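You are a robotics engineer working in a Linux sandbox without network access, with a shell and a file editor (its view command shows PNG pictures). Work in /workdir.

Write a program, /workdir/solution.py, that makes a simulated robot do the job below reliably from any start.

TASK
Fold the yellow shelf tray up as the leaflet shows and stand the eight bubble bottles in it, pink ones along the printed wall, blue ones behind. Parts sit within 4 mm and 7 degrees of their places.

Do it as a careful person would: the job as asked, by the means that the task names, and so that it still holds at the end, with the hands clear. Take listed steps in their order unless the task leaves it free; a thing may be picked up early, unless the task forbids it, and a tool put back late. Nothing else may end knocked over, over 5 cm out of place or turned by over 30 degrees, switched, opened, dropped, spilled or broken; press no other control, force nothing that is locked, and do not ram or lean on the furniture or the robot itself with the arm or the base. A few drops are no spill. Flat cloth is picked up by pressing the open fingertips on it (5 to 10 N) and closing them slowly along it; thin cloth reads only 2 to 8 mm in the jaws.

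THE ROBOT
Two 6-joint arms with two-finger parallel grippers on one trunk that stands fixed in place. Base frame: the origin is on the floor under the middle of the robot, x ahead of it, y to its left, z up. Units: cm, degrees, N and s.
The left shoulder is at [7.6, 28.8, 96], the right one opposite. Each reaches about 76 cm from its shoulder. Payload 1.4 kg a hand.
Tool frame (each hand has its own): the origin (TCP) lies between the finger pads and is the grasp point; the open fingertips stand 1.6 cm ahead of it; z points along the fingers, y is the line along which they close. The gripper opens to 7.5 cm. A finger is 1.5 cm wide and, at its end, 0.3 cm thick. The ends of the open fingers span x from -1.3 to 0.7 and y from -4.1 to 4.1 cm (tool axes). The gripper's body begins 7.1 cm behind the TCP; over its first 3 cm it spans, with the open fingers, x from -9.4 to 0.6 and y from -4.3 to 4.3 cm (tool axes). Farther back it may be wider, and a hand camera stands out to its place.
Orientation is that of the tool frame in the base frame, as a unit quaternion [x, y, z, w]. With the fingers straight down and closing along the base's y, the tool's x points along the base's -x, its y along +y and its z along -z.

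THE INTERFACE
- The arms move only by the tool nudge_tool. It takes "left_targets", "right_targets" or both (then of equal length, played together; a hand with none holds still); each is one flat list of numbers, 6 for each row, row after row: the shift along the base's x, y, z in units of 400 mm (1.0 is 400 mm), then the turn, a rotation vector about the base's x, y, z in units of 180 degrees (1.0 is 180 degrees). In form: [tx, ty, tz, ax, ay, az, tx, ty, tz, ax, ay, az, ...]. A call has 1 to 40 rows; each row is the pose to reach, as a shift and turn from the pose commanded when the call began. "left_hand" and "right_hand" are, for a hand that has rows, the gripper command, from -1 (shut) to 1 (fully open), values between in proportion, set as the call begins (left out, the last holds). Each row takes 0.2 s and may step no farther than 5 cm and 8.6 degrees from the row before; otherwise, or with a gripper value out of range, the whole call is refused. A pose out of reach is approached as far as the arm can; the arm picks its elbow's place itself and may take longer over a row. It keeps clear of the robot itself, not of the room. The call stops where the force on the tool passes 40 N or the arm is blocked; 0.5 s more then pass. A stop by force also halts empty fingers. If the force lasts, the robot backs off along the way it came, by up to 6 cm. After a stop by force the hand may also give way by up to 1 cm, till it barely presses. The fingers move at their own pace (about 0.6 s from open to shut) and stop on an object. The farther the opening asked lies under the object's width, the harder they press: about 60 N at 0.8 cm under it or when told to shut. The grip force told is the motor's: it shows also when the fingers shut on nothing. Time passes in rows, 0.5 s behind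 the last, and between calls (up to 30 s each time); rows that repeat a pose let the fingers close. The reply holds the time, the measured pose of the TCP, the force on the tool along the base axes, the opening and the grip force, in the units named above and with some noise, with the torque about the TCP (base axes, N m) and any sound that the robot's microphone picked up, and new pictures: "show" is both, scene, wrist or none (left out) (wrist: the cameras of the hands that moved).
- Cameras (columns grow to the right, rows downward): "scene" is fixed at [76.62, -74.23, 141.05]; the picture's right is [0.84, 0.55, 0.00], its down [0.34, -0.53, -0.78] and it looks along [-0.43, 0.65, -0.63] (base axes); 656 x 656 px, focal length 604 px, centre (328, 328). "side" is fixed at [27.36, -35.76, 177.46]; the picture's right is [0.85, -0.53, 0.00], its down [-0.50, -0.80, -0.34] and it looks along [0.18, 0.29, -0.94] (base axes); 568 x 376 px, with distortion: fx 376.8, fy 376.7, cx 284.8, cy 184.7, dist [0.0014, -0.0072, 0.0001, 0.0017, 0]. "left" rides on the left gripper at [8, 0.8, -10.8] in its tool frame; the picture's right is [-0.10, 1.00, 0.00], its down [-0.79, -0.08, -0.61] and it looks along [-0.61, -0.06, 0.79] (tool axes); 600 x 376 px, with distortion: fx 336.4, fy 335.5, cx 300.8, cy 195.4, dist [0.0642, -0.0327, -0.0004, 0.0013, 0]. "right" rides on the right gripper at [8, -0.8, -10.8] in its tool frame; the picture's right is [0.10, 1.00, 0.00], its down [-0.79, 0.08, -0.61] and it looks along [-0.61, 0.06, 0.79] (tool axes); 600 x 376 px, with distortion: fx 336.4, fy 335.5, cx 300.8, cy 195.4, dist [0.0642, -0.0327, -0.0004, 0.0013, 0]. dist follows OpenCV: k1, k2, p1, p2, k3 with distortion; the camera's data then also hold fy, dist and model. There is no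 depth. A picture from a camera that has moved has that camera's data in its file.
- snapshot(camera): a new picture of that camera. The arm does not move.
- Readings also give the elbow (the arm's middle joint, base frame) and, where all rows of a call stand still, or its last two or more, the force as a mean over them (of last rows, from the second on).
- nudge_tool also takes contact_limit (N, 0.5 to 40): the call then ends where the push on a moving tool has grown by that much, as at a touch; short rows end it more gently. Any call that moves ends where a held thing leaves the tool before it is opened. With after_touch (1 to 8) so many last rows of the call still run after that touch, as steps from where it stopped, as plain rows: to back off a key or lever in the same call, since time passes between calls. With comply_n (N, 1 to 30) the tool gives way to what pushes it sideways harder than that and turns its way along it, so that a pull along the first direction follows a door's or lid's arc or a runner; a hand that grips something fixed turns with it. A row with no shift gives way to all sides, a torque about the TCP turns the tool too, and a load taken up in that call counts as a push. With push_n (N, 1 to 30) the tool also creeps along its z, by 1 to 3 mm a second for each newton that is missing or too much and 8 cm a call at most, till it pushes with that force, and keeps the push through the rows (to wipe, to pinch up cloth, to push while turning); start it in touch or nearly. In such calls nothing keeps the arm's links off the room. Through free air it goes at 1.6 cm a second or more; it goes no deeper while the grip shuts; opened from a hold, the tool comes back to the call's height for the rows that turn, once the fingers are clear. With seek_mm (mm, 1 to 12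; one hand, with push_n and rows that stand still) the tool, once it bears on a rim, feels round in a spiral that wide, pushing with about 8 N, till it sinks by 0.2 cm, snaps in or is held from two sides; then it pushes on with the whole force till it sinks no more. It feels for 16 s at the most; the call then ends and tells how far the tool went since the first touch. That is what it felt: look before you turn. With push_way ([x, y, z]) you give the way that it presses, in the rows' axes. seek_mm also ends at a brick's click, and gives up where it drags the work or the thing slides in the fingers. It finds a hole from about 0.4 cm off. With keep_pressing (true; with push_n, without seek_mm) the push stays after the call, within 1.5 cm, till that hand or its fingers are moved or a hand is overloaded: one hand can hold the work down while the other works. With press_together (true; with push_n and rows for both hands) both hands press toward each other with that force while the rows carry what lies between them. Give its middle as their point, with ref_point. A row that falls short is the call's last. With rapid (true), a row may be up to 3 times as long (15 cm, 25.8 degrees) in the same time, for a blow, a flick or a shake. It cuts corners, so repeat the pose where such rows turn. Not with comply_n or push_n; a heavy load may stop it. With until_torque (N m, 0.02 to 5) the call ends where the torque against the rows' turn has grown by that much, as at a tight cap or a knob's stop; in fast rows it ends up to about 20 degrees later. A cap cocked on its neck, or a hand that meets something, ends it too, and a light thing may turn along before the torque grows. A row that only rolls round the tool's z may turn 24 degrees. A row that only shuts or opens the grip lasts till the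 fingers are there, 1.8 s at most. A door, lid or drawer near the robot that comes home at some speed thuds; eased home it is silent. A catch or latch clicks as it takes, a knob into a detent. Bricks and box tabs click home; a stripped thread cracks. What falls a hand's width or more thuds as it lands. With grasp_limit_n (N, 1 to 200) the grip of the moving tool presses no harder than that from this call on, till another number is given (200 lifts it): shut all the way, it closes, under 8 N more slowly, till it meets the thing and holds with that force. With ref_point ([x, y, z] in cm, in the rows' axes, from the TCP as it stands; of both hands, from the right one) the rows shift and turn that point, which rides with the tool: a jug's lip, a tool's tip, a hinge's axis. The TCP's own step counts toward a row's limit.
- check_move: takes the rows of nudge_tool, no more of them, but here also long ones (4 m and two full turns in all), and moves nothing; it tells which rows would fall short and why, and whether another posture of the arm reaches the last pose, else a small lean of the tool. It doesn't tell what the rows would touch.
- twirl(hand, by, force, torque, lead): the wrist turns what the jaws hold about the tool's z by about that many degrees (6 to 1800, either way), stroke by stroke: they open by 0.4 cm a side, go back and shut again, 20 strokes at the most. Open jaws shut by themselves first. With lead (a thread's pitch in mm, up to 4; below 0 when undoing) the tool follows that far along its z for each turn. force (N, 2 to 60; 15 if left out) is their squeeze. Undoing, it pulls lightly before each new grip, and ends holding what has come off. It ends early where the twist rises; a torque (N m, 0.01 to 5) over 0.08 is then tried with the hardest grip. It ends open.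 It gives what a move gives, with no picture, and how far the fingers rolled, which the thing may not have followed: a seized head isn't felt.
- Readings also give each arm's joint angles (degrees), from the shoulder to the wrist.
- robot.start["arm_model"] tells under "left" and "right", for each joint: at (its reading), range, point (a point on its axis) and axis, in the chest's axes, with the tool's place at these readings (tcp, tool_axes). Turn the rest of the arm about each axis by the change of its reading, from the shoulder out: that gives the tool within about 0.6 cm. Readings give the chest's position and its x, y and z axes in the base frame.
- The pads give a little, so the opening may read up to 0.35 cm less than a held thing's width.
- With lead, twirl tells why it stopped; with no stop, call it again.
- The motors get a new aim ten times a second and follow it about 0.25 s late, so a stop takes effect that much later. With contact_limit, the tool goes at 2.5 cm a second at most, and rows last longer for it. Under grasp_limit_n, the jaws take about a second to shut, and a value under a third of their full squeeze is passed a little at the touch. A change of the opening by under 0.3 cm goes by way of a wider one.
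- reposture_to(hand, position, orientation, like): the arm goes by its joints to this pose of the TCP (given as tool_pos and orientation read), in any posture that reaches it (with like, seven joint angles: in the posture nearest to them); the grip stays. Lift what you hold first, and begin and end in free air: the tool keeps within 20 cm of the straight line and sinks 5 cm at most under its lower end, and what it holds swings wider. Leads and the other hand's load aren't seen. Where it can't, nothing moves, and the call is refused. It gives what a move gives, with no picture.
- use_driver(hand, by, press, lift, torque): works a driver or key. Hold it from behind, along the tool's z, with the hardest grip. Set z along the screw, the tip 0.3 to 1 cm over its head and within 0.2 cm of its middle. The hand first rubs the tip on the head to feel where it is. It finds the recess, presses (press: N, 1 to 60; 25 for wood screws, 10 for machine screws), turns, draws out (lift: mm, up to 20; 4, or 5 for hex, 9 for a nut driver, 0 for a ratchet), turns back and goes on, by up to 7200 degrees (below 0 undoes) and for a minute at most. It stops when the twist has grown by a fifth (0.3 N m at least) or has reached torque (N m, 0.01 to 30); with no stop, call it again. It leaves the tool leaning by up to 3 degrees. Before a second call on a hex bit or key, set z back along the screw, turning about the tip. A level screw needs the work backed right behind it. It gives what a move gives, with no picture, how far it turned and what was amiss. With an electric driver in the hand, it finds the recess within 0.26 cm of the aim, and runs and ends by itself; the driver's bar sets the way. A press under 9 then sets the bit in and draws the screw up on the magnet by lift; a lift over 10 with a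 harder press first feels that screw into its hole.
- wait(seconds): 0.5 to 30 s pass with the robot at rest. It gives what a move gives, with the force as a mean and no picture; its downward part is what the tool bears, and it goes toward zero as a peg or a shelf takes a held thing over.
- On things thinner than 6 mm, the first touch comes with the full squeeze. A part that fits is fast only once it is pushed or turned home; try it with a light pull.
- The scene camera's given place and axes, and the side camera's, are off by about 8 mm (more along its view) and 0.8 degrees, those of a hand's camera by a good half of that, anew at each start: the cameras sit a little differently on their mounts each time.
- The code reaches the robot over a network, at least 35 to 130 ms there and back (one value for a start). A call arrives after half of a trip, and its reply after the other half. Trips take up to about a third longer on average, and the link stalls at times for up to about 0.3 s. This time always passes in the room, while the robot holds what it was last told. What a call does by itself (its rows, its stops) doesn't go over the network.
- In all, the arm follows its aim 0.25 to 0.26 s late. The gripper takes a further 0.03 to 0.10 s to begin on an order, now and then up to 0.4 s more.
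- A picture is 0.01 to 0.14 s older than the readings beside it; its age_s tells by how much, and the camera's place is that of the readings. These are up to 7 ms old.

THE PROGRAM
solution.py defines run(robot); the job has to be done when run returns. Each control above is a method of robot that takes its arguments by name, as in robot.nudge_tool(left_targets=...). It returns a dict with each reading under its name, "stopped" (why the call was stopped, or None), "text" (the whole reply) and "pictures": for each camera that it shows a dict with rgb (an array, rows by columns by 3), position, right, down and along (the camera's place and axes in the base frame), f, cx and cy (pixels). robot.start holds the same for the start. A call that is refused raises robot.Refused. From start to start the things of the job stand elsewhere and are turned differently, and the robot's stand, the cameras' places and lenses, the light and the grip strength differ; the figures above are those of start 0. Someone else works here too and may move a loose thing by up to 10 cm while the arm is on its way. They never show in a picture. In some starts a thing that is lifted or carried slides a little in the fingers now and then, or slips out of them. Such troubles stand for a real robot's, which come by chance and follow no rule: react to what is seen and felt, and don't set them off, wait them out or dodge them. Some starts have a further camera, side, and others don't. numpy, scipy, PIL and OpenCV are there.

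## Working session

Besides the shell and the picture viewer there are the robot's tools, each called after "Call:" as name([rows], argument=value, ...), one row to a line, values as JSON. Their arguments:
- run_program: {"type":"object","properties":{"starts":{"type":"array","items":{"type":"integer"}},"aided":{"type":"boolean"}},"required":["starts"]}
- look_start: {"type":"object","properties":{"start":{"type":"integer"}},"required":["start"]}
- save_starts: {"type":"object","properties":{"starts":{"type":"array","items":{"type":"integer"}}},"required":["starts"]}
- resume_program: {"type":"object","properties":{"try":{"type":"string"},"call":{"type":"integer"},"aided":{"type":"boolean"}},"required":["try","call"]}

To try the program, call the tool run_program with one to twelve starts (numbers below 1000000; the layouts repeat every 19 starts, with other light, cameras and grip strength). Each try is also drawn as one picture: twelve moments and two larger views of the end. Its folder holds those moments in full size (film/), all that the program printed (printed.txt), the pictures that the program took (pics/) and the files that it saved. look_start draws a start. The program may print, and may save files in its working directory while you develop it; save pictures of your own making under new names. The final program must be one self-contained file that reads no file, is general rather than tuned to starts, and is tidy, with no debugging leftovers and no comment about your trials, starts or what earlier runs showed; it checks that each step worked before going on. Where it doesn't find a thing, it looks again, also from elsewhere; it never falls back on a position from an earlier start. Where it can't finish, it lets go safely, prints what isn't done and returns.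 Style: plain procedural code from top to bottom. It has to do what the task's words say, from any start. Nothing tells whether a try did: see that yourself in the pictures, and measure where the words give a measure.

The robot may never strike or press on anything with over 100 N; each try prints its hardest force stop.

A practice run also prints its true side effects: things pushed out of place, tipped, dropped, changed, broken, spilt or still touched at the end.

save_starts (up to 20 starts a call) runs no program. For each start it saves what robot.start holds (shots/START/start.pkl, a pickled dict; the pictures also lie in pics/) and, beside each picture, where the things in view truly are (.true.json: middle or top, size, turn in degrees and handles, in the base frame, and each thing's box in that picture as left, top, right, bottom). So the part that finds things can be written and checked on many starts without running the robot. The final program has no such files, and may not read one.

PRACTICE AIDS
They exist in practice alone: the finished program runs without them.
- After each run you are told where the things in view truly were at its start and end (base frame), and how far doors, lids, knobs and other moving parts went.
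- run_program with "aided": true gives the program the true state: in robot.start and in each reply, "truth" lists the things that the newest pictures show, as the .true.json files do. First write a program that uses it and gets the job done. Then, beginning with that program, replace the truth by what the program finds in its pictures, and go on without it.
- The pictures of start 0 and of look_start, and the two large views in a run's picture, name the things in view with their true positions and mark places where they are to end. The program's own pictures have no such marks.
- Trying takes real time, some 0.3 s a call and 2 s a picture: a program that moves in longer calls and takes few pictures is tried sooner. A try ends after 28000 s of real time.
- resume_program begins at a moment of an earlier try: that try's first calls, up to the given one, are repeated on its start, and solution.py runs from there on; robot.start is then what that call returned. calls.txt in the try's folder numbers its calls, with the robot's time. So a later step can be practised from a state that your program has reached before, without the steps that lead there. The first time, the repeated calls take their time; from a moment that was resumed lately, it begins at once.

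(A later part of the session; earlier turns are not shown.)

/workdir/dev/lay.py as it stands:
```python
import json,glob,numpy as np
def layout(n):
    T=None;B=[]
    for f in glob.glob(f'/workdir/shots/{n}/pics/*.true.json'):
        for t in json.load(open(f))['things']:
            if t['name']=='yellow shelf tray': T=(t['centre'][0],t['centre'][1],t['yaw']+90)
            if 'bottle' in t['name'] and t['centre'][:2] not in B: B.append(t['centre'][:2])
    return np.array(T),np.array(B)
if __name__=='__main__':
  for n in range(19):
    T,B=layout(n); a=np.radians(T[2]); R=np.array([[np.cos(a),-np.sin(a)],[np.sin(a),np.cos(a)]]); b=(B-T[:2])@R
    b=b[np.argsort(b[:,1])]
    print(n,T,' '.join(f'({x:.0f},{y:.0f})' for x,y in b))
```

```bash
cd /workdir; cat src/b_w_table.py src/c_moves.py src/d0_survey.py
```

```text
# ---------------------------------------------------------------- the table and the bottles on it

CELL = 0.5
GRID = np.stack(np.meshgrid(np.arange(6, 80, CELL), np.arange(-72, 72, CELL), [TABLE_Z], indexing="ij"), -1)[:, :, 0]
BODY_RADIUS, CAP_RADIUS, BOTTLE_HEIGHT = 2.08, 1.45, 11.8
CAP_COLOUR = {"blue": "red", "pink": "yellow"}
VIVID = 0.27


def seen_at(view, image, points, outside=0.0):
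    """An image's values where points of the base frame fall in it."""
    points = apply(inverse(hand_camera(view)), points)
    pixels = project(view, points)
    return np.where((points[..., 2] > 3) & (sample(view["covered"], pixels, 1) < 0.5), sample(image, pixels, outside), outside)


def outside_box(points, place, depth, width):
    """How far points lie outside a rectangle that reaches so far from the middle of a tray at place."""
    return (np.abs(apply(inverse(tray_frame(place)), points)[..., :2]) - (depth, width)).max(-1)


def off_blank(points):
    return np.minimum(outside_box(points, S["place"], WALL_EDGE, EAR_EDGE),
                      outside_box(points, S["place"], WALL_HINGE, INNER_EDGE))


def map_table(views, bottles):
    """For each grid point, the distance to the table's edge or to a thing that is not part of the job."""
    votes, outside = np.zeros(GRID.shape[:2]), off_blank(GRID)
    for hand in HANDS:
        tints = []
        for view in (view for view in views if view["hand"] == hand):
            red, green, blue = np.moveaxis(np.log(cv2.GaussianBlur(view["rgb"].astype(np.float32), (0, 0), 1.5) + 2), -1, 0)
            hidden = cv2.dilate(np.max([view[name] for name in ("blue", "pink", "red")], 0), np.ones((7, 7))) > VIVID
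            tints.append([seen_at(view, np.where(hidden, np.nan, tint), GRID, np.nan)
                          for tint in (red - blue, 2 * green - red - blue)])
        tints = np.moveaxis(tints, 1, -1)
        around = tints[:, (outside > 1.5) & (outside < 7)].reshape(-1, 2)
        stray = np.linalg.norm(tints - np.nanmedian(around, 0), axis=-1)
        votes += (stray < 0.09).sum(0) - 0.7 * (stray >= 0.09).sum(0)
    free = (votes > 0) | (outside < 0.8)
    for bottle in bottles:
        free |= np.linalg.norm(GRID - bottle["at"], axis=-1) < BODY_RADIUS + 1.5
    free[:int(np.median(ndimage.binary_opening(free, iterations=6)[:, np.abs(GRID[0, :, 1]) < 45].argmax(0)))] = False
    labels, _ = ndimage.label(~free)
    free |= np.bincount(labels.ravel())[labels] < 20 / CELL ** 2
    labels, _ = ndimage.label(ndimage.binary_opening(free, iterations=3))
    return ndimage.distance_transform_edt(labels == labels.flat[outside.argmin()]) * CELL


def clearance(points):
    cells = (np.asarray(points)[..., :2] - GRID[0, 0, :2]) / CELL
    return sample(S["clearance"], cells[..., ::-1], 0)


def bottle_votes(view, colour, points):
    """How well a bottle standing at each point agrees with a picture, from -1 to 1."""
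    hidden = np.max([view[name] for name in ("blue", "pink", "red")], 0) > VIVID
    shares = []
    for name, heights in ((colour, (0.8, 2.5, 4.5, 6.5)), (CAP_COLOUR[colour], (10.5, 11.6))):
        image = np.where(cv2.dilate(view[name], np.ones((3, 3))) > VIVID, 1.0, hidden - 1.0)
        shares.append(np.mean([seen_at(view, image, points + height * UP) for height in heights], 0))
    return 0.2 * np.sum(shares, 0) + 0.6 * np.min(shares, 0)


def bottle_outline(frame):
    """Points of the outline of a bottle posed in a camera's frame: places, tangents, outward ways, on the cap."""
    eye, rows = inverse(frame)[:3, 3], []
    facing = np.degrees(np.arctan2(eye[1], eye[0]))
    for radius, heights in ((BODY_RADIUS, np.linspace(1, 6, 8)), (CAP_RADIUS, (10.1, 10.7, 11.3))):
        grazing = np.degrees(np.arccos(min(1.0, radius / np.hypot(*eye[:2]))))
        for way in (rot_z(facing + side * grazing)[:, 0] for side in (1, -1)):
            rows += [[*(radius * way + height * UP), *UP, *way] for height in heights]
    for radius, height, side in ((2.0, 0.3, -1), (CAP_RADIUS, 9.62, -1), (CAP_RADIUS - 0.03, BOTTLE_HEIGHT - 0.03, 1)):
        for way in (-side * rot_z(facing + angle)[:, 0] for angle in np.linspace(-55, 55, 7)):
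            rows.append([*(radius * way + height * UP), *np.cross(UP, way), *(way + side * UP)])
    rows = np.array(rows)
    return rows[:, :3], rows[:, 3:6], rows[:, 6:], rows[:, 2] > 9


def match_bottle(view, frame, colour, reach):
    """Pair the outline of a bottle posed in the camera's frame with the picture's."""
    points, tangents, outward, on_cap = bottle_outline(frame)
    pixels, normals = edge_normals(view, apply(frame, points), tangents @ frame[:3, :3].T, outward @ frame[:3, :3].T)
    found, good = pixels.copy(), np.zeros(len(points), bool)
    for part, name in ((~on_cap, colour), (on_cap, CAP_COLOUR[colour])):
        image = np.minimum(cv2.morphologyEx(view[name], cv2.MORPH_CLOSE, np.ones((5, 5))), 0.45)
        offset, height = find_steps(np.maximum(image, 0), pixels[part], normals[part], reach)
        found[part] += offset[:, None] * normals[part]
        good[part] = (height > 0.1) & (sample(image, found[part] - 2.5 * normals[part], 0) > VIVID)
    good &= sample(view["covered"], found, 1) < 0.5
    return points[good], found[good], normals[good]


def fit_bottle(views, cameras, colour, frame, spread):
    """Refine a bottle's pose, each shift and turn within its spread; also gives how many edge points agree."""
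    def posed(z):
        return shifted(frame, z * spread, apply(frame, (0, 0, BOTTLE_HEIGHT - 1)))

    def errors(z):
        return np.concatenate([((project(view, apply(inverse(camera) @ posed(z), points)) - found) * normals).sum(1)
                               for view, camera, (points, found, normals) in zip(views, cameras, matches)])

    z = np.zeros(6)
    for reach in (16, 10, 6, 4):
        matches = [match_bottle(view, inverse(camera) @ posed(z), colour, reach) for view, camera in zip(views, cameras)]
        z = least_squares(lambda z: np.r_[errors(z), z], z, loss="cauchy", f_scale=reach / 3, max_nfev=8).x
    return posed(z), (np.abs(errors(z)) < 2.5).sum()


def find_bottles(views, colour, count=4, allowed=True):
    """The upright bottles of a colour that the pictures show, the surest first."""
    votes = ndimage.gaussian_filter(sum(bottle_votes(view, colour, GRID) for view in views), 1.5) * allowed
    bottles = []
    while len(bottles) < count and votes.max() > 0.3:
        point = GRID.reshape(-1, 3)[votes.argmax()]
        showing = [view for view in views if bottle_votes(view, colour, point[None])[0] > 0]
        cameras = [hand_camera(view) for view in showing]
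        frame, agreeing = fit_bottle(showing, cameras, colour, pose(point), np.array([2, 2, 0.1, 0, 0, 0]))
        if agreeing >= 14:
            bottles.append({"colour": colour, "at": np.array([*frame[:2, 3], TABLE_Z]), 'dbg': (votes.max(), agreeing, len(showing))})
        votes[np.linalg.norm(GRID - point, axis=-1) < 4] = 0
    return bottles


# ---------------------------------------------------------------- moves in the tray's frame

def tray():
    return tray_frame(S["place"])


def lean(heading, tilt, side=0.0, roll=0.0):
    """Fingers down, then tipped sideways and toward a heading."""
    return rot_z(heading) @ rot_y(-tilt) @ rot_x(side) @ DOWN @ rot_z(roll)


def at(place, axes, point=TIP):
    """The tool's pose that brings one of its points to a place of the tray's frame."""
    return tray() @ pose(np.array(place, float) - axes @ point, axes)


def where(hand, point=TIP):
    return apply(inverse(tray()) @ tool(hand), point)


def jaw_gap(hand):
    return S["reply"][hand + "_finger_gap"]


def jaw_force(hand):
    return S["reply"][hand + "_grasp_force"]


def wait(seconds):
    S["reply"] = S["robot"].wait(seconds=seconds)


def push(hand, place, axes, point=TIP, force=(0, 0, 0), hold=1, step=0.4, **options):
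    """Move a point of the tool to a place, leaning on it with a force."""
    goal = at(place, axes, point)
    bias = bias_for(hand, goal, tray()[:3, :3] @ np.array(force, float), point)
    go(hand, goal, bias=bias, hold=hold, step=step, **options)


def press(hand, axes, point, force, **options):
    """Lean with a force on whatever a point of the tool touches."""
    push(hand, where(hand, point), axes, point, force, **options)


def rise(hand, height, **options):
    go(hand, pose(height * UP) @ aim(hand), **options)


def settle(hand, goal, within=0.08):
    """Aim past a pose by as much as the soft arm stops short of it."""
    for _ in range(3):
        error = goal[:3, 3] - tool(hand)[:3, 3]
        if np.linalg.norm(error) < within:
            break
        go(hand, pose(aim(hand)[:3, 3] + np.clip(error, -0.8, 0.8), goal[:3, :3]), hold=1)


def rest_pose(hand):
    return pose((27, 36 * SIDE[hand], 97), lean(0, 15))


def travel(hand, goal, level=9.0, **options):
    """Go to a pose by way of a level above the table."""
    start = aim(hand)
    if max(abs(start[1, 3]), abs(goal[1, 3])) > 27:
        level = max(level, 16.0)
    stops = [pose(max(0.0, TABLE_Z + level - end[2, 3]) * UP) @ end for end in (start, goal)]
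    if S[hand].get("adrift"):
        go(hand, stops[0])
        resync(hand)
    go(hand, *stops, goal, step=4.0, swing=8.0, **options)


def hold_floor(hand, place, axes, force=(0, 0, -16)):
    travel(hand, at((*place, 1.4), axes), gap=0, grasp_limit_n=200)
    push(hand, (*place, CARD), axes, force=(0, 0, -9))
    press(hand, axes, TIP, force)


# ---------------------------------------------------------------- survey

def azimuth(hand, point):
    dx, dy = np.asarray(point)[:2] - S[hand]["points"][0, :2]
    return np.degrees(np.arctan2(dy, dx))


def overview(hand):
    """Pictures of the hand's half of the table."""
    views = []
    for x, y, heading in ((24, 34, 0), (35, 44, -55), (31, 10, -10), (36, 18, 70)):
        go(hand, pose((x, y * SIDE[hand], 98), lean(heading * SIDE[hand], 0)), step=4.5, swing=8, hold=1, gap=7.5)
        views.append(snap(hand))
    go(hand, rest_pose(hand), step=4.5, swing=8)
    return views


def sight_blank(hand):
    """Close views of the flat blank, each with the camera's pose in the tray's frame."""
    flat, side, sightings, correction = dict.fromkeys(FOLDS, 0.0), SIDE[hand], [], None
    heading = azimuth(hand, S["place"]) - S["place"][2]
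    for ahead, height, tilt, roll in ((-2, 17, 8, 0), (1, 10, 15, -45 * side), (-1, 9, 22, 30 * side), (2, 15, 15, -15 * side)):
        for back in range(20):
            goal = at(rot_z(heading) @ [ahead - back, 0, height + min(0.5 * back, 4)], lean(heading, tilt, roll=roll))
            if room(hand, goal) > 4 and solve(hand, goal)[0][2] > 42:
                break
        go(hand, goal, step=4.5, swing=8, hold=1)
        view = snap(hand)
        camera = hand_camera(view)
        if correction is None:
            correction = tray() @ inverse(tray_frame(search_blank([view], [camera])[0]))
        fitted, matches = fit_camera(view, correction @ camera, S["place"], flat, (25, 15, 8, 4, 3))
        agreeing = (np.abs(edge_misfit(view, inverse(fitted) @ tray(), flat, matches)) < 1.5).sum()
        print(agreeing, len(matches[0]), end='; ')
        sightings.append((view, inverse(tray()) @ fitted))
    go(hand, rest_pose(hand), step=4.5, swing=8)
    return sightings


def survey():
    play({hand: through(hand, [rest_pose(hand)], 4.5, 8) for hand in HANDS}, dict.fromkeys(HANDS, 7.5))
    views = {hand: overview(hand) for hand in HANDS}
    for hand in HANDS:
        S[hand]["mount"], count = fit_mount(views[hand])
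        print(hand, S[hand]["mount"][:3, 3], count)
    views = [dict(view, covered=mask_hands(view)) for hand in HANDS for view in views[hand]]
    S["place"], score = search_blank(views, [hand_camera(view) for view in views])
    print(S["place"], score)
    sightings = sight_blank("left") + sight_blank("right")
    print('rms', calibrate(sightings), S["place"], S['left']['offsets'], S['right']['offsets'])
    S["bottles"] = find_bottles(views, "blue") + find_bottles(views, "pink")
    views += [view for view, _ in sightings]
    S["clearance"] = map_table(views, S["bottles"])
    return views
```

```bash
cd /workdir; cat src/d_fold.py src/e_ends.py
```

```text
# ---------------------------------------------------------------- long walls

WALL_HEIGHT = WALL_EDGE - WALL_HINGE


def on_wall(sx, y, angle, height=WALL_HEIGHT):
    angle = np.radians(angle)
    return np.array([sx * (WALL_HINGE + height * np.cos(angle)), y, CARD / 2 + height * np.sin(angle)])


def astride(hand, sx, roll):
    """Jaws across a long wall, leaning to the hand's own side and rolled outward."""
    return rot_y(roll * sx) @ lean(-90 * SIDE[hand], 35)


def fingertip(hand, sx, gap):
    """The tip of the finger on the side sx of a hand astride a long wall."""
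    return TIP + [0, sx * SIDE[hand] * gap / 2, 0]


def touch_wall_edge(hand, sx, y, roll):
    axes, outer = astride(hand, sx, roll), fingertip(hand, sx, 7.2)
    travel(hand, at((sx * 11, y, 0.8), axes, outer), level=2.5, gap=7.2, hold=1, grasp_limit_n=200)
    push(hand, (sx * 11, y, -0.1), axes, outer, (0, 0, -3))
    for force in (5, 7):
        push(hand, where(hand, outer) - [sx * 0.7, 0, 0], axes, outer, (-sx * force, 0, -2))
        note('touch', hand, tip=outer)
        if sx * where(hand, outer)[0] < WALL_EDGE + 0.25:
            break


def prise_wall(hand, sx, y):
    """One finger pins the floor while the other lifts the wall's edge, to give the crease a first set."""
    touch_wall_edge(hand, sx, y, 5)
    inner, force = fingertip(hand, -sx, 7.2), (-sx * 10, 0, -19)
    push(hand, [*where(hand, inner)[:2], 0.2], astride(hand, sx, 2), inner, (-sx * 7, 0, -13), swing=1)
    asked, reached = jaw_gap(hand), 0
    for roll in (1, 0, -3, -6, -8, -10, -12, -15, -18, -21):
        if jaw_force(hand) < 11.5 + roll / 8 and jaw_gap(hand) > 5.4:
            asked -= 0.32
        inner = fingertip(hand, -sx, jaw_gap(hand))
        press(hand, astride(hand, sx, roll), inner, force, swing=1.2, gap=asked, hold=1 if roll > -6 else 6)
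        note(roll, hand)
        if roll < -1 and jaw_force(hand) < 2:
            break
        reached = -roll
    else:
        wait(5)
        press(hand, astride(hand, sx, -12), inner, (-sx * 5, 0, -15), swing=2)
    press(hand, astride(hand, sx, -5), inner, (0, 0, -5), swing=3, gap=7.5)
    rise(hand, 1, hold=1)
    note('rest', hand, True)
    return reached


def sweep_wall(hand, sx, y):
    """Carry the edge of a wall that stands clear of the table up its arc."""
    touch_wall_edge(hand, sx, y, 10)
    outer, angle = fingertip(hand, sx, 7.2), 20
    for _ in range(16):
        place = [on_wall(sx, y, min(angle + 20, 85))[0], y, min(on_wall(sx, y, angle + 14)[2] - 1.7, 2.3)]
        axes = astride(hand, sx, min(10, (90 - angle) / 4))
        push(hand, place, axes, outer, (-sx * min(8, 11 - angle / 12), 0, 1.5 - angle / 25), step=0.3, hold=3)
        reach = sx * where(hand, outer)[0] - WALL_HINGE - 1.5 * sx * axes[0, 2] - 0.1
        angle = max(angle + 3, np.degrees(np.arccos(np.clip(reach / WALL_HEIGHT, -1, 1))))
        note(round(angle), hand)
        if angle > 72:
            break
    wait(3)
    push(hand, on_wall(sx, y, 90, 2.2) - [sx * 1.6, 0, 0], astride(hand, sx, 0), force=(-sx * 2, 0, -1))
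    note('back', hand)


def pinch_wall(hand, sx, y, angle=90):
    push(hand, on_wall(sx, y, angle, 2.0), astride(hand, sx, 90 - angle), force=(0, 0, -2), step=0.3,
         gap=0, grasp_limit_n=70, hold=6)
    note('pinch', hand, tip=TIP)


def wall_in_hand(hand, sx):
    """Take the tray's place from the wall in the jaws; gives the wall's angle."""
    held = inverse(tray()) @ tool(hand)
    normal, point = held[:3, 1] * np.sign(held[0, 1]), apply(held, TIP)
    yaw = np.degrees(np.arctan2(normal[1], normal[0]))
    foot = point + rot_z(yaw) @ [(point[2] - CARD / 2) * normal[2] / np.hypot(*normal[:2]), 0, 0]
    middle = foot - rot_z(yaw) @ [sx * WALL_HINGE, foot[1], 0]
    S["place"] = np.array([*apply(tray(), middle)[:2], S["place"][2] + yaw])
    return 90 + sx * np.degrees(np.arcsin(normal[2]))


def about_hinge(sx, degrees):
    """The motion that folds a long wall further by some degrees."""
    point, swing = np.array([sx * WALL_HINGE, 0, CARD / 2]), rot_y(-sx * degrees)
    return tray() @ pose(point - swing @ point, swing) @ inverse(tray())


def bear(hand, goal, force, **options):
    """Go to a pose while leaning with a force given in the tray's axes."""
    go(hand, goal, bias=bias_for(hand, goal, tray()[:3, :3] @ np.array(force, float)), **options)


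def overbend_wall(hand, sx, place=None):
    angle = wall_in_hand(hand, sx)
    grasp = inverse(tray()) @ about_hinge(sx, 90 - angle) @ tool(hand)
    print('in hand', angle, S["place"], apply(grasp, TIP), truth().get('T'))
    bear(hand, tray() @ grasp, (0, 0, -4))
    travel(OTHER[hand], at((0, -12 * SIDE[hand], 14), lean(0, 15, 25 * SIDE[hand])))
    if place is not None:
        S["place"] = np.array(place, float)
        bear(hand, tray() @ grasp, (0, 0, -3), step=1.2, swing=3)
    for angle in (105, 120, 130, 138):
        bear(hand, about_hinge(sx, angle - 90) @ tray() @ grasp, (0, 0, -7), step=0.4, swing=3)
        note(angle, hand)
    wait(8)
    bear(hand, about_hinge(sx, -8) @ tray() @ grasp, (0, 0, -2), step=0.6, swing=5, hold=1)
    go(hand, aim(hand), gap=3, hold=2)
    rise(hand, 6)
    note('bent', hand, True)


def raise_wall(hand, sx, place=None):
    holder, y = OTHER[hand], 5.5 * SIDE[hand]
    hold_floor(holder, (0, 0), lean(0, 7 + 8 * sx, 25 * SIDE[hand]), (4 * sx, 0, -15))
    travel(hand, at((sx * 8, y, 6), astride(hand, sx, 5)), level=18 if where(hand)[2] > 15 else 8)
    rest = 0
    for _ in range(8):
        look()
        rest = max(rest, 0.6 * (rest + 1.35 * prise_wall(hand, sx, y)) - 4)
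        if rest > 16:
            break
    look()
    sweep_wall(hand, sx, y)
    pinch_wall(hand, sx, y)
    overbend_wall(hand, sx, place)
    S["angles"]["wall", sx] = 82
    look()


# ---------------------------------------------------------------- holding the tray by a long wall

def take_wall(hand, sx, y=None):
    y = 4.0 * SIDE[hand] if y is None else y
    angle = S["angles"]["wall", sx]
    axes = astride(hand, sx, 90 - angle)
    travel(hand, at(on_wall(sx, y, angle, 6.5), axes), gap=4.5, grasp_limit_n=200)
    push(hand, on_wall(sx, y, angle, 2.0), axes, step=1.0)
    pinch_wall(hand, sx, y, angle)
    S["angles"]["wall", sx] = wall_in_hand(hand, sx)
    S["holder"], S[hand]["holds"] = (hand, sx), True
    note_grasp()


def note_grasp():
    """Remember how the holding hand sits on its wall, as if that stood upright."""
    hand, sx = S["holder"]
    S["grasp"] = inverse(tray()) @ about_hinge(sx, 90 - S["angles"]["wall", sx]) @ tool(hand)


def holding_pose():
    sx = S["holder"][1]
    return about_hinge(sx, S["angles"]["wall", sx] - 90) @ tray() @ S["grasp"]


def set_tray(angle, force=8):
    """Press the tray on the table at its place, with the wall in the hand at an angle."""
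    hand, sx = S["holder"]
    S["angles"]["wall", sx] = angle
    bear(hand, holding_pose(), (0, 0, -force), step=1.2, swing=3, hold=1)


def feel_tray():
    """Let the tray's place follow the hand that holds it."""
    now, meant = tool(S["holder"][0]), holding_pose()
    yaw = np.degrees(rotvec(now[:3, :3] @ meant[:3, :3].T)[2])
    middle = apply(now, TIP) + rot_z(yaw) @ (tray()[:3, 3] - apply(meant, TIP))
    S["place"] = np.array([*middle[:2], S["place"][2] + yaw])


def drop_wall():
    feel_tray()
    set_tray(82, force=1)
    hand, _ = S.pop("holder")
    S[hand]["holds"] = False
    go(hand, aim(hand), gap=3.5, hold=2)
    rise(hand, 7)


def stand_by(hand):
    travel(hand, at((-3, 13 * SIDE[hand], 14), lean(0, 2, -12 * SIDE[hand])), hold=1)


def inspect(hand, guesses=None):
    """Look at the tray from above the hand's own end."""
    stand_by(hand)
    if "holder" in S:
        feel_tray()
    share = look(hand, guesses=guesses)
    if "holder" in S:
        note_grasp()
    return share


# ---------------------------------------------------------------- ears

def on_ear(sx, sy, angle):
    """Where the fingertip stands to hold an ear at an angle, and the way it pushes."""
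    frame = panel_frames({**S["angles"], ("ear", sx, sy): angle})["ear", sx, sy]
    way = unit(frame[:3, 2] * [1, 1, 0])
    touch = apply(frame, (sx * (WALL_HINGE + 4.0), sy * (EAR_HINGE + 3.2), 0))
    middle = touch - way * (1.4 * abs(way[0]) + 0.8 * abs(way[1]))
    return np.array([middle[0], middle[1] - sy * 0.4, touch[2] - 2.4]), way


def fold_ear(hand, sx, goal=145):
    sy, axes, point = SIDE[hand], lean(0, 15 + 5 * sx, -15 * SIDE[hand]), np.array([0.05, 0, 1.6])
    angles = np.arange(-30, 181, 5)
    places = np.array([on_ear(sx, sy, angle)[0] for angle in angles])
    travel(hand, at(places[0], axes, point), level=9, gap=0, grasp_limit_n=200)
    go(hand, *[at(place, axes, point) for place in places[2:26:2]], step=1.0)
    target = 100
    for _ in range(9):
        feel_tray()
        angle = angles[np.linalg.norm(places[:, :2] - where(hand, point)[:2], axis=1).argmin()]
        note(angle, hand, tip=point)
        if angle >= goal:
            break
        target = min(target + 18, goal + 50, angle + 50)
        place, way = on_ear(sx, sy, min(target, goal + 5))
        push(hand, place, axes, point, way * (2 + max(0, target - goal) / 12), step=0.5)
    wait(7)
    note('held', hand)
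    go(hand, *[at(on_ear(sx, sy, angle)[0], axes, point) for angle in (120, 100, 70)], step=0.8, hold=1)
    rise(hand, 6)
    note('rest', hand, True)


# ---------------------------------------------------------------- end walls

def tipped(sy, degrees, lift):
    """The holding hand's pose with the tray tipped about its end sy."""
    held, swing = inverse(tray()) @ holding_pose(), rot_x(-sy * degrees)
    point = apply(held, TIP)
    height = lift + (swing @ (point - [0, sy * END_HINGE, 0]))[2]
    return at((point[0], point[1] - sy * degrees / 25, height), swing @ held[:3, :3])


def end_angles(sy, outer, top, inner):
    return {("outer", sy): outer, ("top", sy): top, ("inner", sy): inner}


def crease_end(hand):
    """Tip the tray so that the table bends the end flap up far enough for the fingers."""
    sy, holder = SIDE[hand], OTHER[hand]
    travel(hand, rest_pose(hand))
    go(holder, tipped(sy, 0, 1.0))
    go(holder, *[tipped(sy, angle, 0.7) for angle in (20, 35, 45, 58)], step=1.2, swing=4, hold=1)
    scene(holder); note('tipped', holder, True)
    wait(7)
    go(holder, *[tipped(sy, angle, 1.0) for angle in (45, 30, 15, 0)], step=1.5, swing=5, hold=1)
    set_tray(S["angles"]["wall", -1])
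    inspect(hand, [end_angles(sy, outer, 3, 3) for outer in np.arange(1, 50, 2.5)])


# Outer wall, top and inner wall angles; jaw gap, outward lean of the hand, force.
RAISE_FLAP = ((40, 6, 6, 0, 15, 2), (55, 12, 12, 0, 15, 2), (72, 20, 20, 1.5, 20, 3), (84, 30, 30, 3, 20, 3),
              (86, 38, 38, 4.5, 20, 4), (86, 46, 46, 4.5, 20, 5), (88, 54, 54, 4.3, 20, 6))
RETAKE_FLAP = ((52, 42, 50, 4.5, 20, 1), (68, 44, 55, 4.5, 20, 3), (86, 50, 58, 4.5, 20, 4))
ROLL_FLAP = ((88, 62, 62, 3.8, 15, 6), (90, 70, 70, 3.0, 8, 4), (90, 78, 78, 2.0, 0, 3))


def roll_end(hand):
    """Lead the end flap over the ears with one finger while the other comes down outside the wall."""
    sy, axes = SIDE[hand], lean(0, 10, -15 * SIDE[hand])
    if S["angles"]["top", sy] < 25:
        stages = RAISE_FLAP + ROLL_FLAP
        travel(hand, at((-2, sy * 22, 1.2), axes), gap=0, grasp_limit_n=200)
        for y, z in ((19.8, 1.5), (18.7, 3.3)):
            push(hand, (-2, sy * y, z), axes, force=(0, -sy * 2, 1))
    else:
        stages = RETAKE_FLAP + ROLL_FLAP
        travel(hand, at((-2, sy * 13.5, 7.5), axes), gap=4.5, grasp_limit_n=200)
    for outer, top, inner, gap, side, force in stages:
        feel_tray()
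        flap = panel_frames({**S["angles"], **end_angles(sy, outer, top, inner)})["inner", sy]
        push(hand, apply(flap, (-2, sy * (INNER_HINGE + 3), -0.15)), lean(0, 10, -side * sy),
             inner_tip(hand, gap), force * flap[:3, 2], step=0.5, gap=gap, hold=2)


def inner_tip(hand, gap):
    return TIP - [0, SIDE[hand] * gap / 2, 0]


def press_tabs(hand):
    """Hold the inner wall upright with one finger and press on the rim with the other until the tabs click."""
    sy, clicks = SIDE[hand], S["clicks"]
    push(hand, (-2, sy * 10.0, 3.2), lean(0, 10), gap=1.5, hold=3)
    push(hand, (-2, sy * 10.2, 3.3), lean(0, 10), gap=0.75, hold=8)
    full(hand,'clamp')
    for gap, side, heading in ((1.3, 4, 0), (2.0, 8, 0), (2.8, 11, 0), (3.6, 14, 0), (4.4, 16, 8), (5.2, 18, 20),
                               (5.2, 27, 45), (5.2, 33, 60), (5.2, 33, 77)):
        feel_tray()
        axes = lean(-sy * heading, 10 - heading / 8, sy * side)
        push(hand, (-2, sy * 9.75, 3.3), axes, inner_tip(hand, gap), (0, sy * 7, 0), gap=gap, swing=4)
        if heading in (20,77): full(hand,heading)
    lower, upper = inner_tip(hand, gap), inner_tip(hand, -gap) - [0.8, 0, 0]
    for attempt in range(3):
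        if attempt:
            push(hand, (*where(hand, lower)[:2], 3.7), axes, lower, (0, sy * 10, 4), step=0.15, hold=3)
        for force, hold in ((8, 3), (20, 3), (29, 18)):
            push(hand, (*where(hand, upper)[:2], 5.4), axes, upper, (0, sy * 6, -force), hold=hold)
            full(hand,force)
        print(where(hand,upper))
        if S["clicks"] > clicks:
            break
    push(hand, where(hand, upper) + [0, -sy * 0.6, 1], axes, upper)
    rise(hand, 6)
    return S["clicks"] > clicks


def close_end(hand):
    sy = SIDE[hand]
    take_wall(OTHER[hand], -1)
    set_tray(83)
    crease_end(hand)
    drop_wall()
    inspect(hand)
    take_wall(OTHER[hand], -1, -6.5 * sy)
    set_tray(89, force=10)
    inspect(hand)
    sprung = [end_angles(sy, outer, 43, inner) for outer in range(40, 75, 4) for inner in (50, 57, 64)]
    sprung += [end_angles(sy, outer, 3, 3) for outer in range(10, 60, 4)]
    for _ in range(3):
        roll_end(hand)
        clicked = press_tabs(hand)
        inspect(hand, [end_angles(sy, 89.6, 83, 96), *sprung])
        if S["angles"]["outer", sy] > 82:
            break
    else:
        raise Trouble("an end wall did not stay shut")
    drop_wall()
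    travel(OTHER[hand], rest_pose(OTHER[hand]))
```

```bash
cd /workdir; cat src/f_bottles.py dev/x_dev.py dev/e41.py dev/e37.py; cat dev/t9.py; python3 dev/lay.py
```

```text
# ---------------------------------------------------------------- bottles

CAP_HEIGHT, CAP_POINT = 10.7, np.array([-0.15, 0, 0.7])
STANDING = np.array([2, 2, 0.1, 0, 0, 0])
DANGLING = np.array([0.3, 0.3, 0.3, 0.04, 0.04, 0])
OVER_BOTTLES = 13.3


def on_cap(point, axes, lift=0.0):
    """The tool's pose with its jaws round the cap of a bottle that stands at a point."""
    return pose(point + (CAP_HEIGHT + lift) * UP - axes @ CAP_POINT, axes)


def grip_plan(hand, source, target, headings=()):
    """The tool's axes for taking a bottle and for setting it down, and the room that they leave the joints."""
    def spare(point, heading, tilt):
        return min(room(hand, on_cap(point, lean(heading, tilt), lift)) for lift in (0, OVER_BOTTLES))

    plans, near = [], azimuth(hand, source)
    for tilt in (15, 10, 20, 5, 25, 0, 30, -5, 35):
        for far in (*headings, azimuth(hand, target)):
            plans.append((lean(near, tilt), lean(far, tilt), min(spare(source, near, tilt), spare(target, far, tilt))))
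            if plans[-1][2] > 10:
                return plans[-1]
    return max(plans, key=lambda plan: plan[2])


def take_bottle(hand, bottle, axes):
    """Look at a bottle from close by and grip its cap; gives its pose in the tool's frame, or None."""
    hover = on_cap(bottle["at"], axes) @ pose(-5.5 * UP)
    travel(hand, hover, level=16, gap=7.5, hold=1, grasp_limit_n=200)
    seen = find_bottles([snap(hand)], bottle["colour"], 1, np.linalg.norm(GRID - bottle["at"], axis=-1) < 3.5)
    btruth('hover', seen[0]['at'] if seen else bottle['at'])
    if not seen:
        return None
    bottle["at"] = seen[0]["at"]
    goal = on_cap(bottle["at"], axes)
    go(hand, goal @ pose(-3 * UP), goal, step=1.2, gap=5.5, hold=1)
    print('miss', tool(hand)[:3, 3] - goal[:3, 3], end=' ')
    settle(hand, goal, 0.15)
    print(tool(hand)[:3, 3] - goal[:3, 3], end=' ')
    go(hand, aim(hand), gap=0, hold=4)
    view = snap(hand)
    frame, agreeing = fit_bottle([view], [hand_camera(view)], bottle["colour"], pose(bottle["at"]), STANDING)
    print('gap', jaw_gap(hand), agreeing, apply(inverse(tool(hand)) @ frame, CAP_HEIGHT * UP)); btruth('grip', frame[:3, 3])
    if not 2.2 < jaw_gap(hand) < 3.4:
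        go(hand, aim(hand), gap=6, hold=2)
        return None
    S[hand]["holds"] = True
    return inverse(tool(hand)) @ frame


def in_jaws(hand, view, colour, held):
    """Where the carried bottle sits in the tool's frame now."""
    frame, agreeing = fit_bottle([view], [hand_camera(view)], colour, tool(hand) @ held, DANGLING)
    change = inverse(tool(hand) @ held) @ frame
    print('in jaws', agreeing, jaw_gap(hand), change[:3, 3], np.degrees(rotvec(change[:3, :3])), apply(change, CAP_HEIGHT * UP) - CAP_HEIGHT * UP); btruth('held', frame[:3, 3], frame)
    return inverse(tool(hand)) @ frame


def standing(point, axes, held):
    """The tool's pose, with about these axes, that stands the held bottle upright at a point."""
    tip = np.cross(axes @ held[:3, 2], UP)
    axes = from_rotvec(tip) @ axes
    return pose(point - axes @ held[:3, 3], axes)


def set_down(hand, point, axes, held):
    go(hand, standing(point + 0.7 * UP, axes, held), step=1.5, hold=1)
    settle(hand, standing(point + 0.7 * UP, axes, held))
    go(hand, pose(-0.85 * UP) @ aim(hand), step=0.3, hold=1)
    S[hand]["holds"] = False
    go(hand, aim(hand), gap=3.9, hold=3)
    go(hand, aim(hand) @ pose(-5.5 * UP), step=1.5)


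def move_bottle(hand, bottle, target):
    source = bottle["at"]
    near, far, _ = grip_plan(hand, source, target)
    held = take_bottle(hand, bottle, near)
    if held is None:
        return False
    way = np.linspace(source, target, 30)
    gaps = [np.linalg.norm(way - other["at"], axis=1).min() for other in S["bottles"] if other is not bottle]
    lift = 1.5 if min(gaps) > 6 else OVER_BOTTLES
    rise(hand, lift, step=2.0)
    go(hand, standing(target + lift * UP, far, held), step=2.5, hold=1)
    held = in_jaws(hand, snap(hand), bottle["colour"], held)
    set_down(hand, target, far, held)
    bottle["at"] = target
    scene(hand, 'wrist'); btruth('set', target)
    return True


def crowding(points):
    """How far points lie inside the room that the folding needs."""
    way = [outside_box(points, place, 16, 27) for place in np.linspace(S["place"], S["work"], 4)]
    return -np.min([*way, outside_box(points, S["work"], 17, 33)], 0)


def clear_room():
    """Move the bottles that stand where the hands will work farther out."""
    for _ in range(12):
        crowded = [bottle for bottle in S["bottles"] if crowding(bottle["at"]) > 0]
        if not crowded:
            return
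        bottle = max(crowded, key=lambda bottle: abs(bottle["at"][1]))
        hand = "left" if bottle["at"][1] > 0 else "right"
        reach = np.linalg.norm(GRID[..., :2] - S[hand]["points"][0, :2], axis=-1)
        spacing = np.min([np.linalg.norm(GRID - other["at"], axis=-1) for other in S["bottles"] if other is not bottle], 0)
        margin = np.min([S["clearance"] - 6, spacing - 7.5, -crowding(GRID) - 2, reach - 24, 53 - reach,
                         GRID[..., 1] * SIDE[hand]], 0)
        spot = GRID.reshape(-1, 3)[(np.minimum(margin, 0) - 0.01 * np.linalg.norm(GRID - bottle["at"], axis=-1)).argmax()]
        print('\nmove', bottle['colour'], bottle['at'][:2], spot[:2])
        if not move_bottle(hand, bottle, spot):
            raise Trouble("a bottle was not where it had been seen")

import pickle, base64, zlib
np.set_printoptions(suppress=True,precision=2,linewidth=200)
class Counting:
    def __init__(s,r,n=0): s.r=r; s.n=n; s.start=r.start; s.Refused=r.Refused
    def __getattr__(s,k):
        f=getattr(s.r,k)
        def g(*a,**kw):
            s.n+=1; out=f(*a,**kw)
            if out.get('stopped') and not ('left the tool' in out['stopped']): print('\n  STOP call',s.n,out['stopped'])
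            if 'out of reach' in out['text']: print('\n  SHORT call',s.n,[l for l in out['text'].split('\n') if 'out of reach' in l])
            if 'heard' in out['text']: print('\n  SOUND call',s.n,[l for l in out['text'].split('\n') if 'heard' in l])
            return out
        return g
def checkpoint(name):
    d={k:v for k,v in S.items() if k not in('robot','reply')}; d['n']=S['robot'].n
    pickle.dump(d,open(f'ck_{name}.pkl','wb')); print('\ncheckpoint',name,'call',d['n'])
def restore(robot):
    S.update(pickle.loads(zlib.decompress(base64.b64decode(STATE)))); S['robot']=Counting(robot,S['n']); S['reply']=robot.start
    for h in HANDS: S[h]['offsets']=np.r_[S[h]['offsets'],0][:8]
def truth(r=None):
    r=r or S['reply']; o={}
    for t in r.get('truth',[]):
        if 'yellow' in t['name']:
            n=''.join(w[0] for w in t['name'].split()[3:])
            o[n or 'T']=t['now'] if n else (t['centre'],t['yaw'],t['tilt'])
    return o
KEYS={'fw':('wall',-1),'bw':('wall',1),'lfe':('ear',-1,1),'rfe':('ear',-1,-1),'lbe':('ear',1,1),'rbe':('ear',1,-1),'low':('outer',1),'row':('outer',-1),'lwt':('top',1),'rwt':('top',-1),'liw':('inner',1),'riw':('inner',-1)}
LAST={}
def Ft(h): return np.array(S['reply'][h+'_force'])@tray()[:3,:3]
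def note(tag,h,end=False,tip=None):
    t=truth(); ch=' '.join(f'{k}={v}' for k,v in t.items() if (LAST.get(k)!=v if k=='T' else abs(v-LAST.get(k,0))>.9)); LAST.update({k:v for k,v in t.items() if f'{k}=' in ch})
    print(f' [{tag} {ch} g{jaw_gap(h)}/{jaw_force(h):.0f} F'+','.join(f'{v:.0f}' for v in Ft(h))+(' H'+','.join(f'{v:.0f}' for v in Ft(OTHER[h])) if np.abs(S[OTHER[h]]['bias']).max()>0 else '')+(f' {where(h,tip)}' if tip is not None else '')+']',end='\n' if end else '')
def scene(h='left',show='scene'):
    S['reply']=S['robot'].nudge_tool(**{h+'_targets':[0.]*6},show=show)
OFF=np.array([.13,.96,1.1])
def tlook():
    scene(); t=truth()
    if 'T' in t: S['place']=np.array([*t['T'][0][:2],t['T'][1]+90])+OFF
    for k,v in t.items():
        if k!='T': S['angles'][KEYS[k]]=v
_track=track; NAME={v:k for k,v in KEYS.items()}
def track(views,spans=None):
    import copy
    if 'robot' not in S: return _track(views,spans)
    st=copy.deepcopy({k:v for k,v in S.items() if k not in('robot','reply')}); sup=_track(views,spans); t=truth()
    pickle.dump(([{k:v for k,v in w.items() if k not in('light','yellow','card','covered')} for w in views],st,spans,{**LAST,**t}),open(f"v_{S['robot'].n}.pkl",'wb'))
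    print(f"\n look{S['robot'].n} {sup:.2f}",S['place'],('d',S['place']-[*t['T'][0][:2],t['T'][1]+90]) [1] if 'T' in t else '',' '.join(f"{NAME[k]}={v:.0f}/{t.get(NAME[k],'')}" for k,v in S['angles'].items() if k in (spans or [{}])[0] or abs(v-t.get(NAME[k],v))>4))
    return sup
def guard(f):
    def run(robot):
        try: f(robot)
        except Trouble as e: print('TROUBLE',e)
    return run
def keep(name,views):
    views=[{k:v for k,v in w.items() if k not in("light","yellow","card","covered")} for w in views]
    pickle.dump((views,{k:v for k,v in S.items() if k not in('robot','reply')},truth()),open(f'v_{name}.pkl','wb'))
def adrift(h):
    S[h].update(bias=np.zeros(6),command=reading(h,S['reply']),adrift=True); S[h]['joints']=joints_now(h)
def full(h,tag):
    o={}; e='r' if h=='right' else 'l'
    scene(h,'wrist'); o.update(truth())
    if e+'iw' not in o: scene(OTHER[h],'wrist'); o.update(truth())
    print(' |',tag,[o.get(k) for k in(e+'ow',e+'wt',e+'iw')],jaw_gap(h),round(jaw_force(h)),Ft(h).round(0),where(h)[1:],end='')
    return o.get(e+'wt',0)
def btruth(tag,p,frame=None):
    c=[t for t in S['reply'].get('truth',[]) if 'bottle' in t['name']]
    if not c: return
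    t=min(c,key=lambda t:np.linalg.norm(np.array(t['centre'][:2])-p[:2]))
    mid=p+5.9*UP if frame is None else apply(frame,5.9*UP)
    print(f' <{tag}',mid-t['centre'],t['tilt'],end='> ')
def check(h,*goals):
    base=S[h]['command']; rows=[]; j=S[h]['joints']
    for g in goals:
        j,miss=solve(h,g); row=forward(h,j)[0]
        rows+=[float(v) for v in np.r_[(row[:3,3]-base[:3,3])/40,rotvec(row[:3,:3]@base[:3,:3].T)/np.pi]]
    return S['robot'].r.check_move(**{h+'_targets':rows})
@guard
def run(robot):
    S['robot']=Counting(robot); S['reply']=robot.start; S['clicks']=0; load_arms(robot.start)
    views=survey(); keep('survey',views); checkpoint('survey')
    S['work']=np.array([41,0,0.]); clear_room()
    for h in HANDS: travel(h,rest_pose(h))
    checkpoint('clear')
    keepp=S['place']; h='right'
    for y,yaw in ((-10,0),(0,0),(10,0),(5,-17)):
        for x in range(40,29,-1):
            S['place']=np.array([x,y,yaw],float)
            r=check(h,at((-8,-5.5,8),astride(h,-1,5)),at((-11,-5.5,0),astride(h,-1,10),fingertip(h,-1,7.2)),at((-4.5,-5.5,.2),astride(h,-1,-21),fingertip(h,1,6)))
            if x==40 and y==-10: print(r.keys(),r['text'][:300])
            if 'short' in r['text'] and 'no row' not in r['text'].lower(): print(y,yaw,x,r['text'][:200]); break
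@guard
def run(robot):
    restore(robot); S['clicks']=0
    for h,y in (('right',7),('left',0)):
        if 'holder' not in S: inspect(h); take_wall(OTHER[h],-1)
        S['angles']['wall',-1]=83; note_grasp(); S['place']=np.array([43,y,0.]); set_tray(83,3); drop_wall()
        inspect(h); close_end(h); checkpoint('end'+h)
    inspect('left'); scene(); print(truth())
exec(open('/workdir/dev/sv.py').read())
flat=dict.fromkeys(FOLDS,0.)
def rigid(P,Q):
    p,q=P.mean(0),Q.mean(0); H=(P-p).T@(Q-q); a=np.degrees(np.arctan2(H[0,1]-H[1,0],H[0,0]+H[1,1])); return (P-p)@rot_z(a)[:2,:2].T+q-Q
for d in sys.argv[1:]:
    n=int(d.split('start')[1].strip('/'))%19
    V=[v for v in load(f'{d}/v_survey.pkl') if 'hand' in v]; T,B=layout(n)
    sg=[sight(v,hand_camera(v)) for v in V]
    for name,use,sp in (('near',sg[8:],(.6,.01)),('all0',[s for s in sg if s['agreeing']>70],(.6,.01)),('all',[s for s in sg if s['agreeing']>70],(.6,.5)),('all2',[s for s in sg if s['agreeing']>70],(2,2))):
        OFFSET_SPREAD[6:]=sp
        rms=calibrate(use); bs=find_bottles(V[:8],'blue')+find_bottles(V[:8],'pink'); P=np.array([b['at'][:2] for b in bs]+[S['place'][:2]])
        Q=np.array([B[np.linalg.norm(B-p,axis=1).argmin()] for p in P[:-1]]+[T[:2]])
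        print(name,len(use),round(rms,2),S['place']-T,np.linalg.norm(rigid(P,Q),axis=1),S['left']['offsets'],S['right']['offsets'],sum(b['dbg'][1] for b in bs))
0 [ 44.   -1.8 -18. ] (4,-37) (27,-34) (8,-27) (21,-22) (-2,25) (-11,25) (11,28) (-11,34)
1 [ 44.5  -2.1 -19. ] (12,-40) (4,-35) (13,-29) (25,-25) (-14,16) (0,30) (-15,32) (8,37)
2 [ 36.9   9.8 -11. ] (-2,-45) (5,-42) (-2,-34) (12,-29) (-15,14) (8,19) (1,31) (-17,35)
3 [48.2 -2.2 13. ] (-4,-48) (-15,-40) (-18,-32) (4,-27) (-8,19) (23,26) (1,27) (-2,36)
4 [48.9  7.8 25. ] (-23,-40) (-9,-40) (-10,-29) (-20,-21) (18,16) (25,22) (1,31) (10,41)
5 [31.8  4.7 -9. ] (-2,-47) (25,-39) (2,-36) (9,-32) (-13,12) (7,27) (-7,27) (10,36)
6 [41.6 -8.6 -4. ] (-7,-36) (5,-35) (7,-25) (-9,-22) (-1,32) (-10,32) (13,34) (-13,40)
7 [37.9 13.  24. ] (-8,-47) (-25,-33) (-6,-31) (-17,-26) (20,23) (-1,25) (5,30) (13,37)
8 [46.4  6.6 31. ] (-21,-39) (-29,-34) (-11,-27) (-28,-17) (16,10) (13,22) (1,28) (13,36)
9 [48.9  0.3 14. ] (-10,-36) (-17,-34) (6,-30) (-13,-21) (20,30) (-6,31) (-1,38) (24,38)
10 [49.1  4.1  4. ] (4,-49) (-16,-45) (1,-37) (-10,-35) (7,18) (-11,22) (-8,31) (15,37)
11 [ 43.7  -1.5 -15. ] (6,-45) (-3,-35) (23,-34) (20,-23) (-16,17) (-8,22) (-20,27) (-7,29)
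12 [41.3  5.9 -6. ] (-0,-44) (20,-35) (6,-31) (-5,-29) (-6,26) (-14,30) (-13,37) (11,41)
13 [36.8  2.6 -7. ] (-1,-40) (-9,-35) (7,-34) (-10,-26) (-18,24) (-9,24) (4,29) (-17,38)
14 [36.7  7.4 12. ] (-14,-38) (7,-28) (-8,-28) (-16,-25) (19,19) (2,27) (-2,35) (25,37)
15 [50.7 -2.4 -7. ] (-9,-45) (8,-40) (-10,-32) (6,-29) (-18,21) (-1,26) (9,30) (-15,33)
16 [ 36.7  -2.9 -24. ] (13,-39) (20,-36) (8,-28) (18,-22) (-16,23) (2,23) (-12,31) (-20,36)
17 [ 51.9 -10.3   1. ] (-6,-42) (10,-37) (-11,-28) (-3,-28) (9,24) (-9,30) (-7,37) (-13,42)
18 [ 37.7 -10.1  21. ] (-21,-38) (-5,-31) (10,-29) (-13,-27) (21,21) (11,28) (25,34) (10,39)
```

View /workdir/start0/pics/000_scene.png

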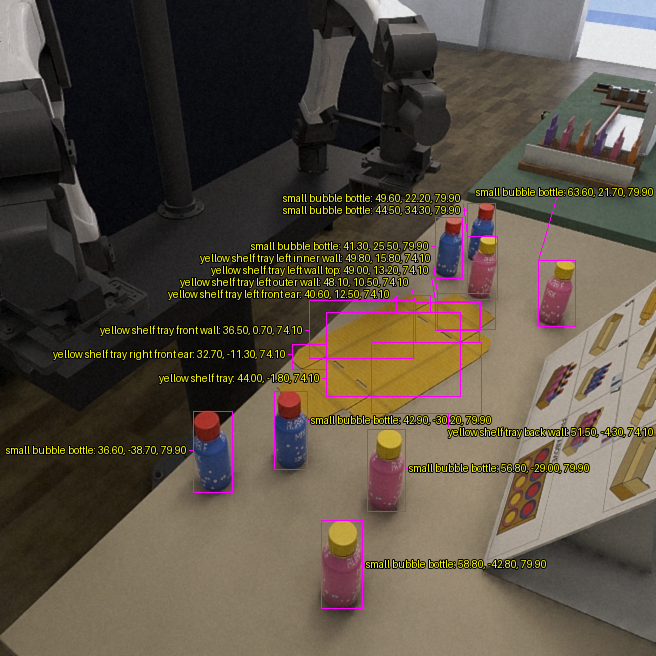

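```bash
cd /workdir; cat dev/e30.py dev/e25.py; cat dev/off.py dev/sv.py; cat dev/reach2.py; ls dev; cat dev/top.py
```

```text
@guard
def run(robot):
    restore(robot); tlook(); S['angles']={k:(v if v>5 else 0) for k,v in S['angles'].items()}
    inspect('right'); take_wall('left',-1)
    S['place']=np.array([43,0,0.]); set_tray(82,force=3); drop_wall()
    for h in ('left','right'):
        for sx in (1,-1):
            if 'holder' in S: drop_wall()
            inspect(h); take_wall(OTHER[h],sx); set_tray(82); inspect(h)
            fold_ear(h,sx); inspect(h,{('ear',sx,SIDE[h]):(-5,150)})
        checkpoint('ears'+h)
@guard
def run(robot):
    restore(robot); scene()
    raise_wall('right',-1,(38,5,-8)); checkpoint('fw')
    raise_wall('right',1); checkpoint('walls')
import pickle,glob
for f in sorted(glob.glob('/workdir/src/*.py'))+['/workdir/dev/x_dev.py']: exec(open(f).read())
S.update(pickle.load(open('/workdir/runs/005_start12/ck_survey.pkl','rb')))

for h in HANDS: S[h]['offsets']=USUAL_OFFSETS
exec(open('/workdir/dev/off.py').read())
import sys,time; sys.path.insert(0,'/workdir/dev'); from lay import layout
def load(path):
    V,st,t=pickle.load(open(path,'rb')); S.update(st); out=[]
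    for h in HANDS: S[h]['offsets']=np.r_[S[h]['offsets'],0][:8]
    for v in V:
        w=make_view(v)
        if 'hands' in w: w['other']=w['hands'][w['hand']=='left']
        if 'hand' in w: w['covered']=mask_hands(w); w['camera']=hand_camera(w)
        out.append(w)
    return out
exec(open('/workdir/dev/off.py').read())
for h in HANDS: S[h]['offsets']=np.array([0,0,0,0,0,0,1.])
def wall(hand,sx):
    y=5.5*SIDE[hand]; o=OTHER[hand]
    return min(room(o,at((0,0,.3),lean(0,7+8*sx,25*SIDE[hand]))),room(o,at((0,0,9),lean(0,7+8*sx,25*SIDE[hand]))),room(hand,at((sx*11,y,0),astride(hand,sx,10),fingertip(hand,sx,7.2))),room(hand,at((sx*4.5,y,.2),astride(hand,sx,-21),fingertip(hand,-sx,6))),room(hand,at((sx*8,y,8),astride(hand,sx,5))))
def bend(hand,sx,A=146):
    g=at(on_wall(sx,5.5*SIDE[hand],90,2),astride(hand,sx,0)); return min(room(hand,about_hinge(sx,a-90)@g) for a in (82,A))
def tip(holder,yy=4):
    sy=-SIDE[holder]; S['holder']=(holder,-1); S['angles']['wall',-1]=83
    S['grasp']=inverse(tray())@at(on_wall(-1,yy*SIDE[holder],90,2),astride(holder,-1,0))
    return min(room(holder,tipped(sy,a,.7)) for a in (0,30,58))
def ears(hand):
    S['angles']['wall',-1]=S['angles']['wall',1]=82; r=[]
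    for sx in (1,-1):
        ax=lean(0,15+5*sx,-15*SIDE[hand]); r+=[room(hand,at(on_ear(sx,SIDE[hand],a)[0]+[0,0,z],ax)) for a,z in ((-30,7),(-30,0),(145,0))]
        r+=[room(OTHER[hand],at(on_wall(sx,-4*SIDE[hand],82,z),astride(OTHER[hand],sx,8))) for z in (2,8)]
    return min(r+[room(hand,at((-3, 13 * SIDE[hand], 14), lean(0, 2, -12 * SIDE[hand])))])
def ends(hand):
    sy=SIDE[hand]
    P=[((-2,sy*22,1.2),lean(0,10,-15*sy)),((-2,sy*12,8),lean(0,10,-20*sy)),((-2,sy*10,3.3),lean(0,10)),((-2,sy*12,4),lean(-sy*20,8,sy*18)),((0,sy*10,4.5),lean(-sy*77,0,sy*33)),((0,sy*10,11),lean(-sy*77,0,sy*33))]
    return min([room(hand,at(*p)) for p in P]+[room(OTHER[hand],at(on_wall(-1,-6.5*sy,89,2),astride(OTHER[hand],-1,1)))])
def table(name,f,ys,yaws):
    print(name,'  (rows x; groups y',ys,'; yaw',yaws,')')
    for x in (35,38,41,44):
        row=''
        for y in ys:
            for yaw in yaws:
                S['place']=np.array([x,y,yaw],float); row+='%4.0f'%f()
            row+='  |'
        print(x,row)
if __name__=='__main__':
    Y=(-20,-10,0,10)
    table('right front wall',lambda:wall('right',-1),(-5,0,5),Y); table('right front bend',lambda:bend('right',-1),(-5,0,5),Y)
    table('right back wall',lambda:wall('right',1),(-5,0,5),Y); table('right back bend',lambda:bend('right',1),(-5,0,5),Y)
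    Y=(-10,0,10)
    table('left tips',lambda:tip('left'),(0,3.5,7),Y); table('right ears',lambda:ears('right'),(0,3.5),Y); table('right end',lambda:ends('right'),(0,3.5,7),Y)
b_vision_old.py
base.py
cal.py
cal2.py
dry.py
e1.py
e10.py
e11.py
e12.py
e13.py
e14.py
e15.py
e16.py
e17.py
e18.py
e19.py
e2.py
e20.py
e21.py
e22.py
e23.py
e24.py
e25.py
e26.py
e27.py
e28.py
e29.py
e3.py
e30.py
e31.py
e32.py
e33.py
e34.py
e35.py
e36.py
e37.py
e38.py
e4.py
e40.py
e41.py
e42.py
e5.py
e6.py
e7.py
e8.py
e9.py
fing.py
geo.py
kin.py
lay.py
mont.py
off.py
r1.py
reach.py
reach2.py
rect.py
rectall.py
sv.py
t.py
t1.py
t2.py
t3.py
t4.py
t5.py
t6.py
t7.py
t8.py
t9.py
t_search.py
top.py
tv.py
views.pkl
x_common.py
x_dev.py
import sys; exec(open('/workdir/dev/off.py').read())
def rect(p,xs,ys,z=TABLE_Z):
    g=np.stack([*np.meshgrid(xs,ys,indexing='ij'),np.full((len(xs),len(ys)),z)],-1)
    px=project(p,apply(inverse(camera_pose(p)),g)).astype('f4')
    return cv2.remap(p['rgb'],px[...,0],px[...,1],cv2.INTER_LINEAR)
xs=np.arange(85,10,-1/3.); ys=np.arange(68,-68,-1/3.); ims=[]
for n in range(19):
    st=pickle.load(open(f'shots/{n}/start.pkl','rb')); im=rect(st['pictures'][sys.argv[1]],xs,ys)[...,::-1].copy()
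    for x in range(20,85,10):
        for y in range(-60,61,10): cv2.circle(im,(int((68-y)*3),int((85-x)*3)),2 if (x,y)==(40,0) else 1,(0,0,255) if (x,y)==(40,0) else (0,90,0),-1)
    cv2.putText(im,str(n),(3,16),0,.6,(0,255,0),2); ims.append(im)
ims.append(ims[0]*0)
cv2.imwrite('pics/a.png',np.vstack([np.hstack(ims[i:i+4]) for i in range(0,20,4)]))
```

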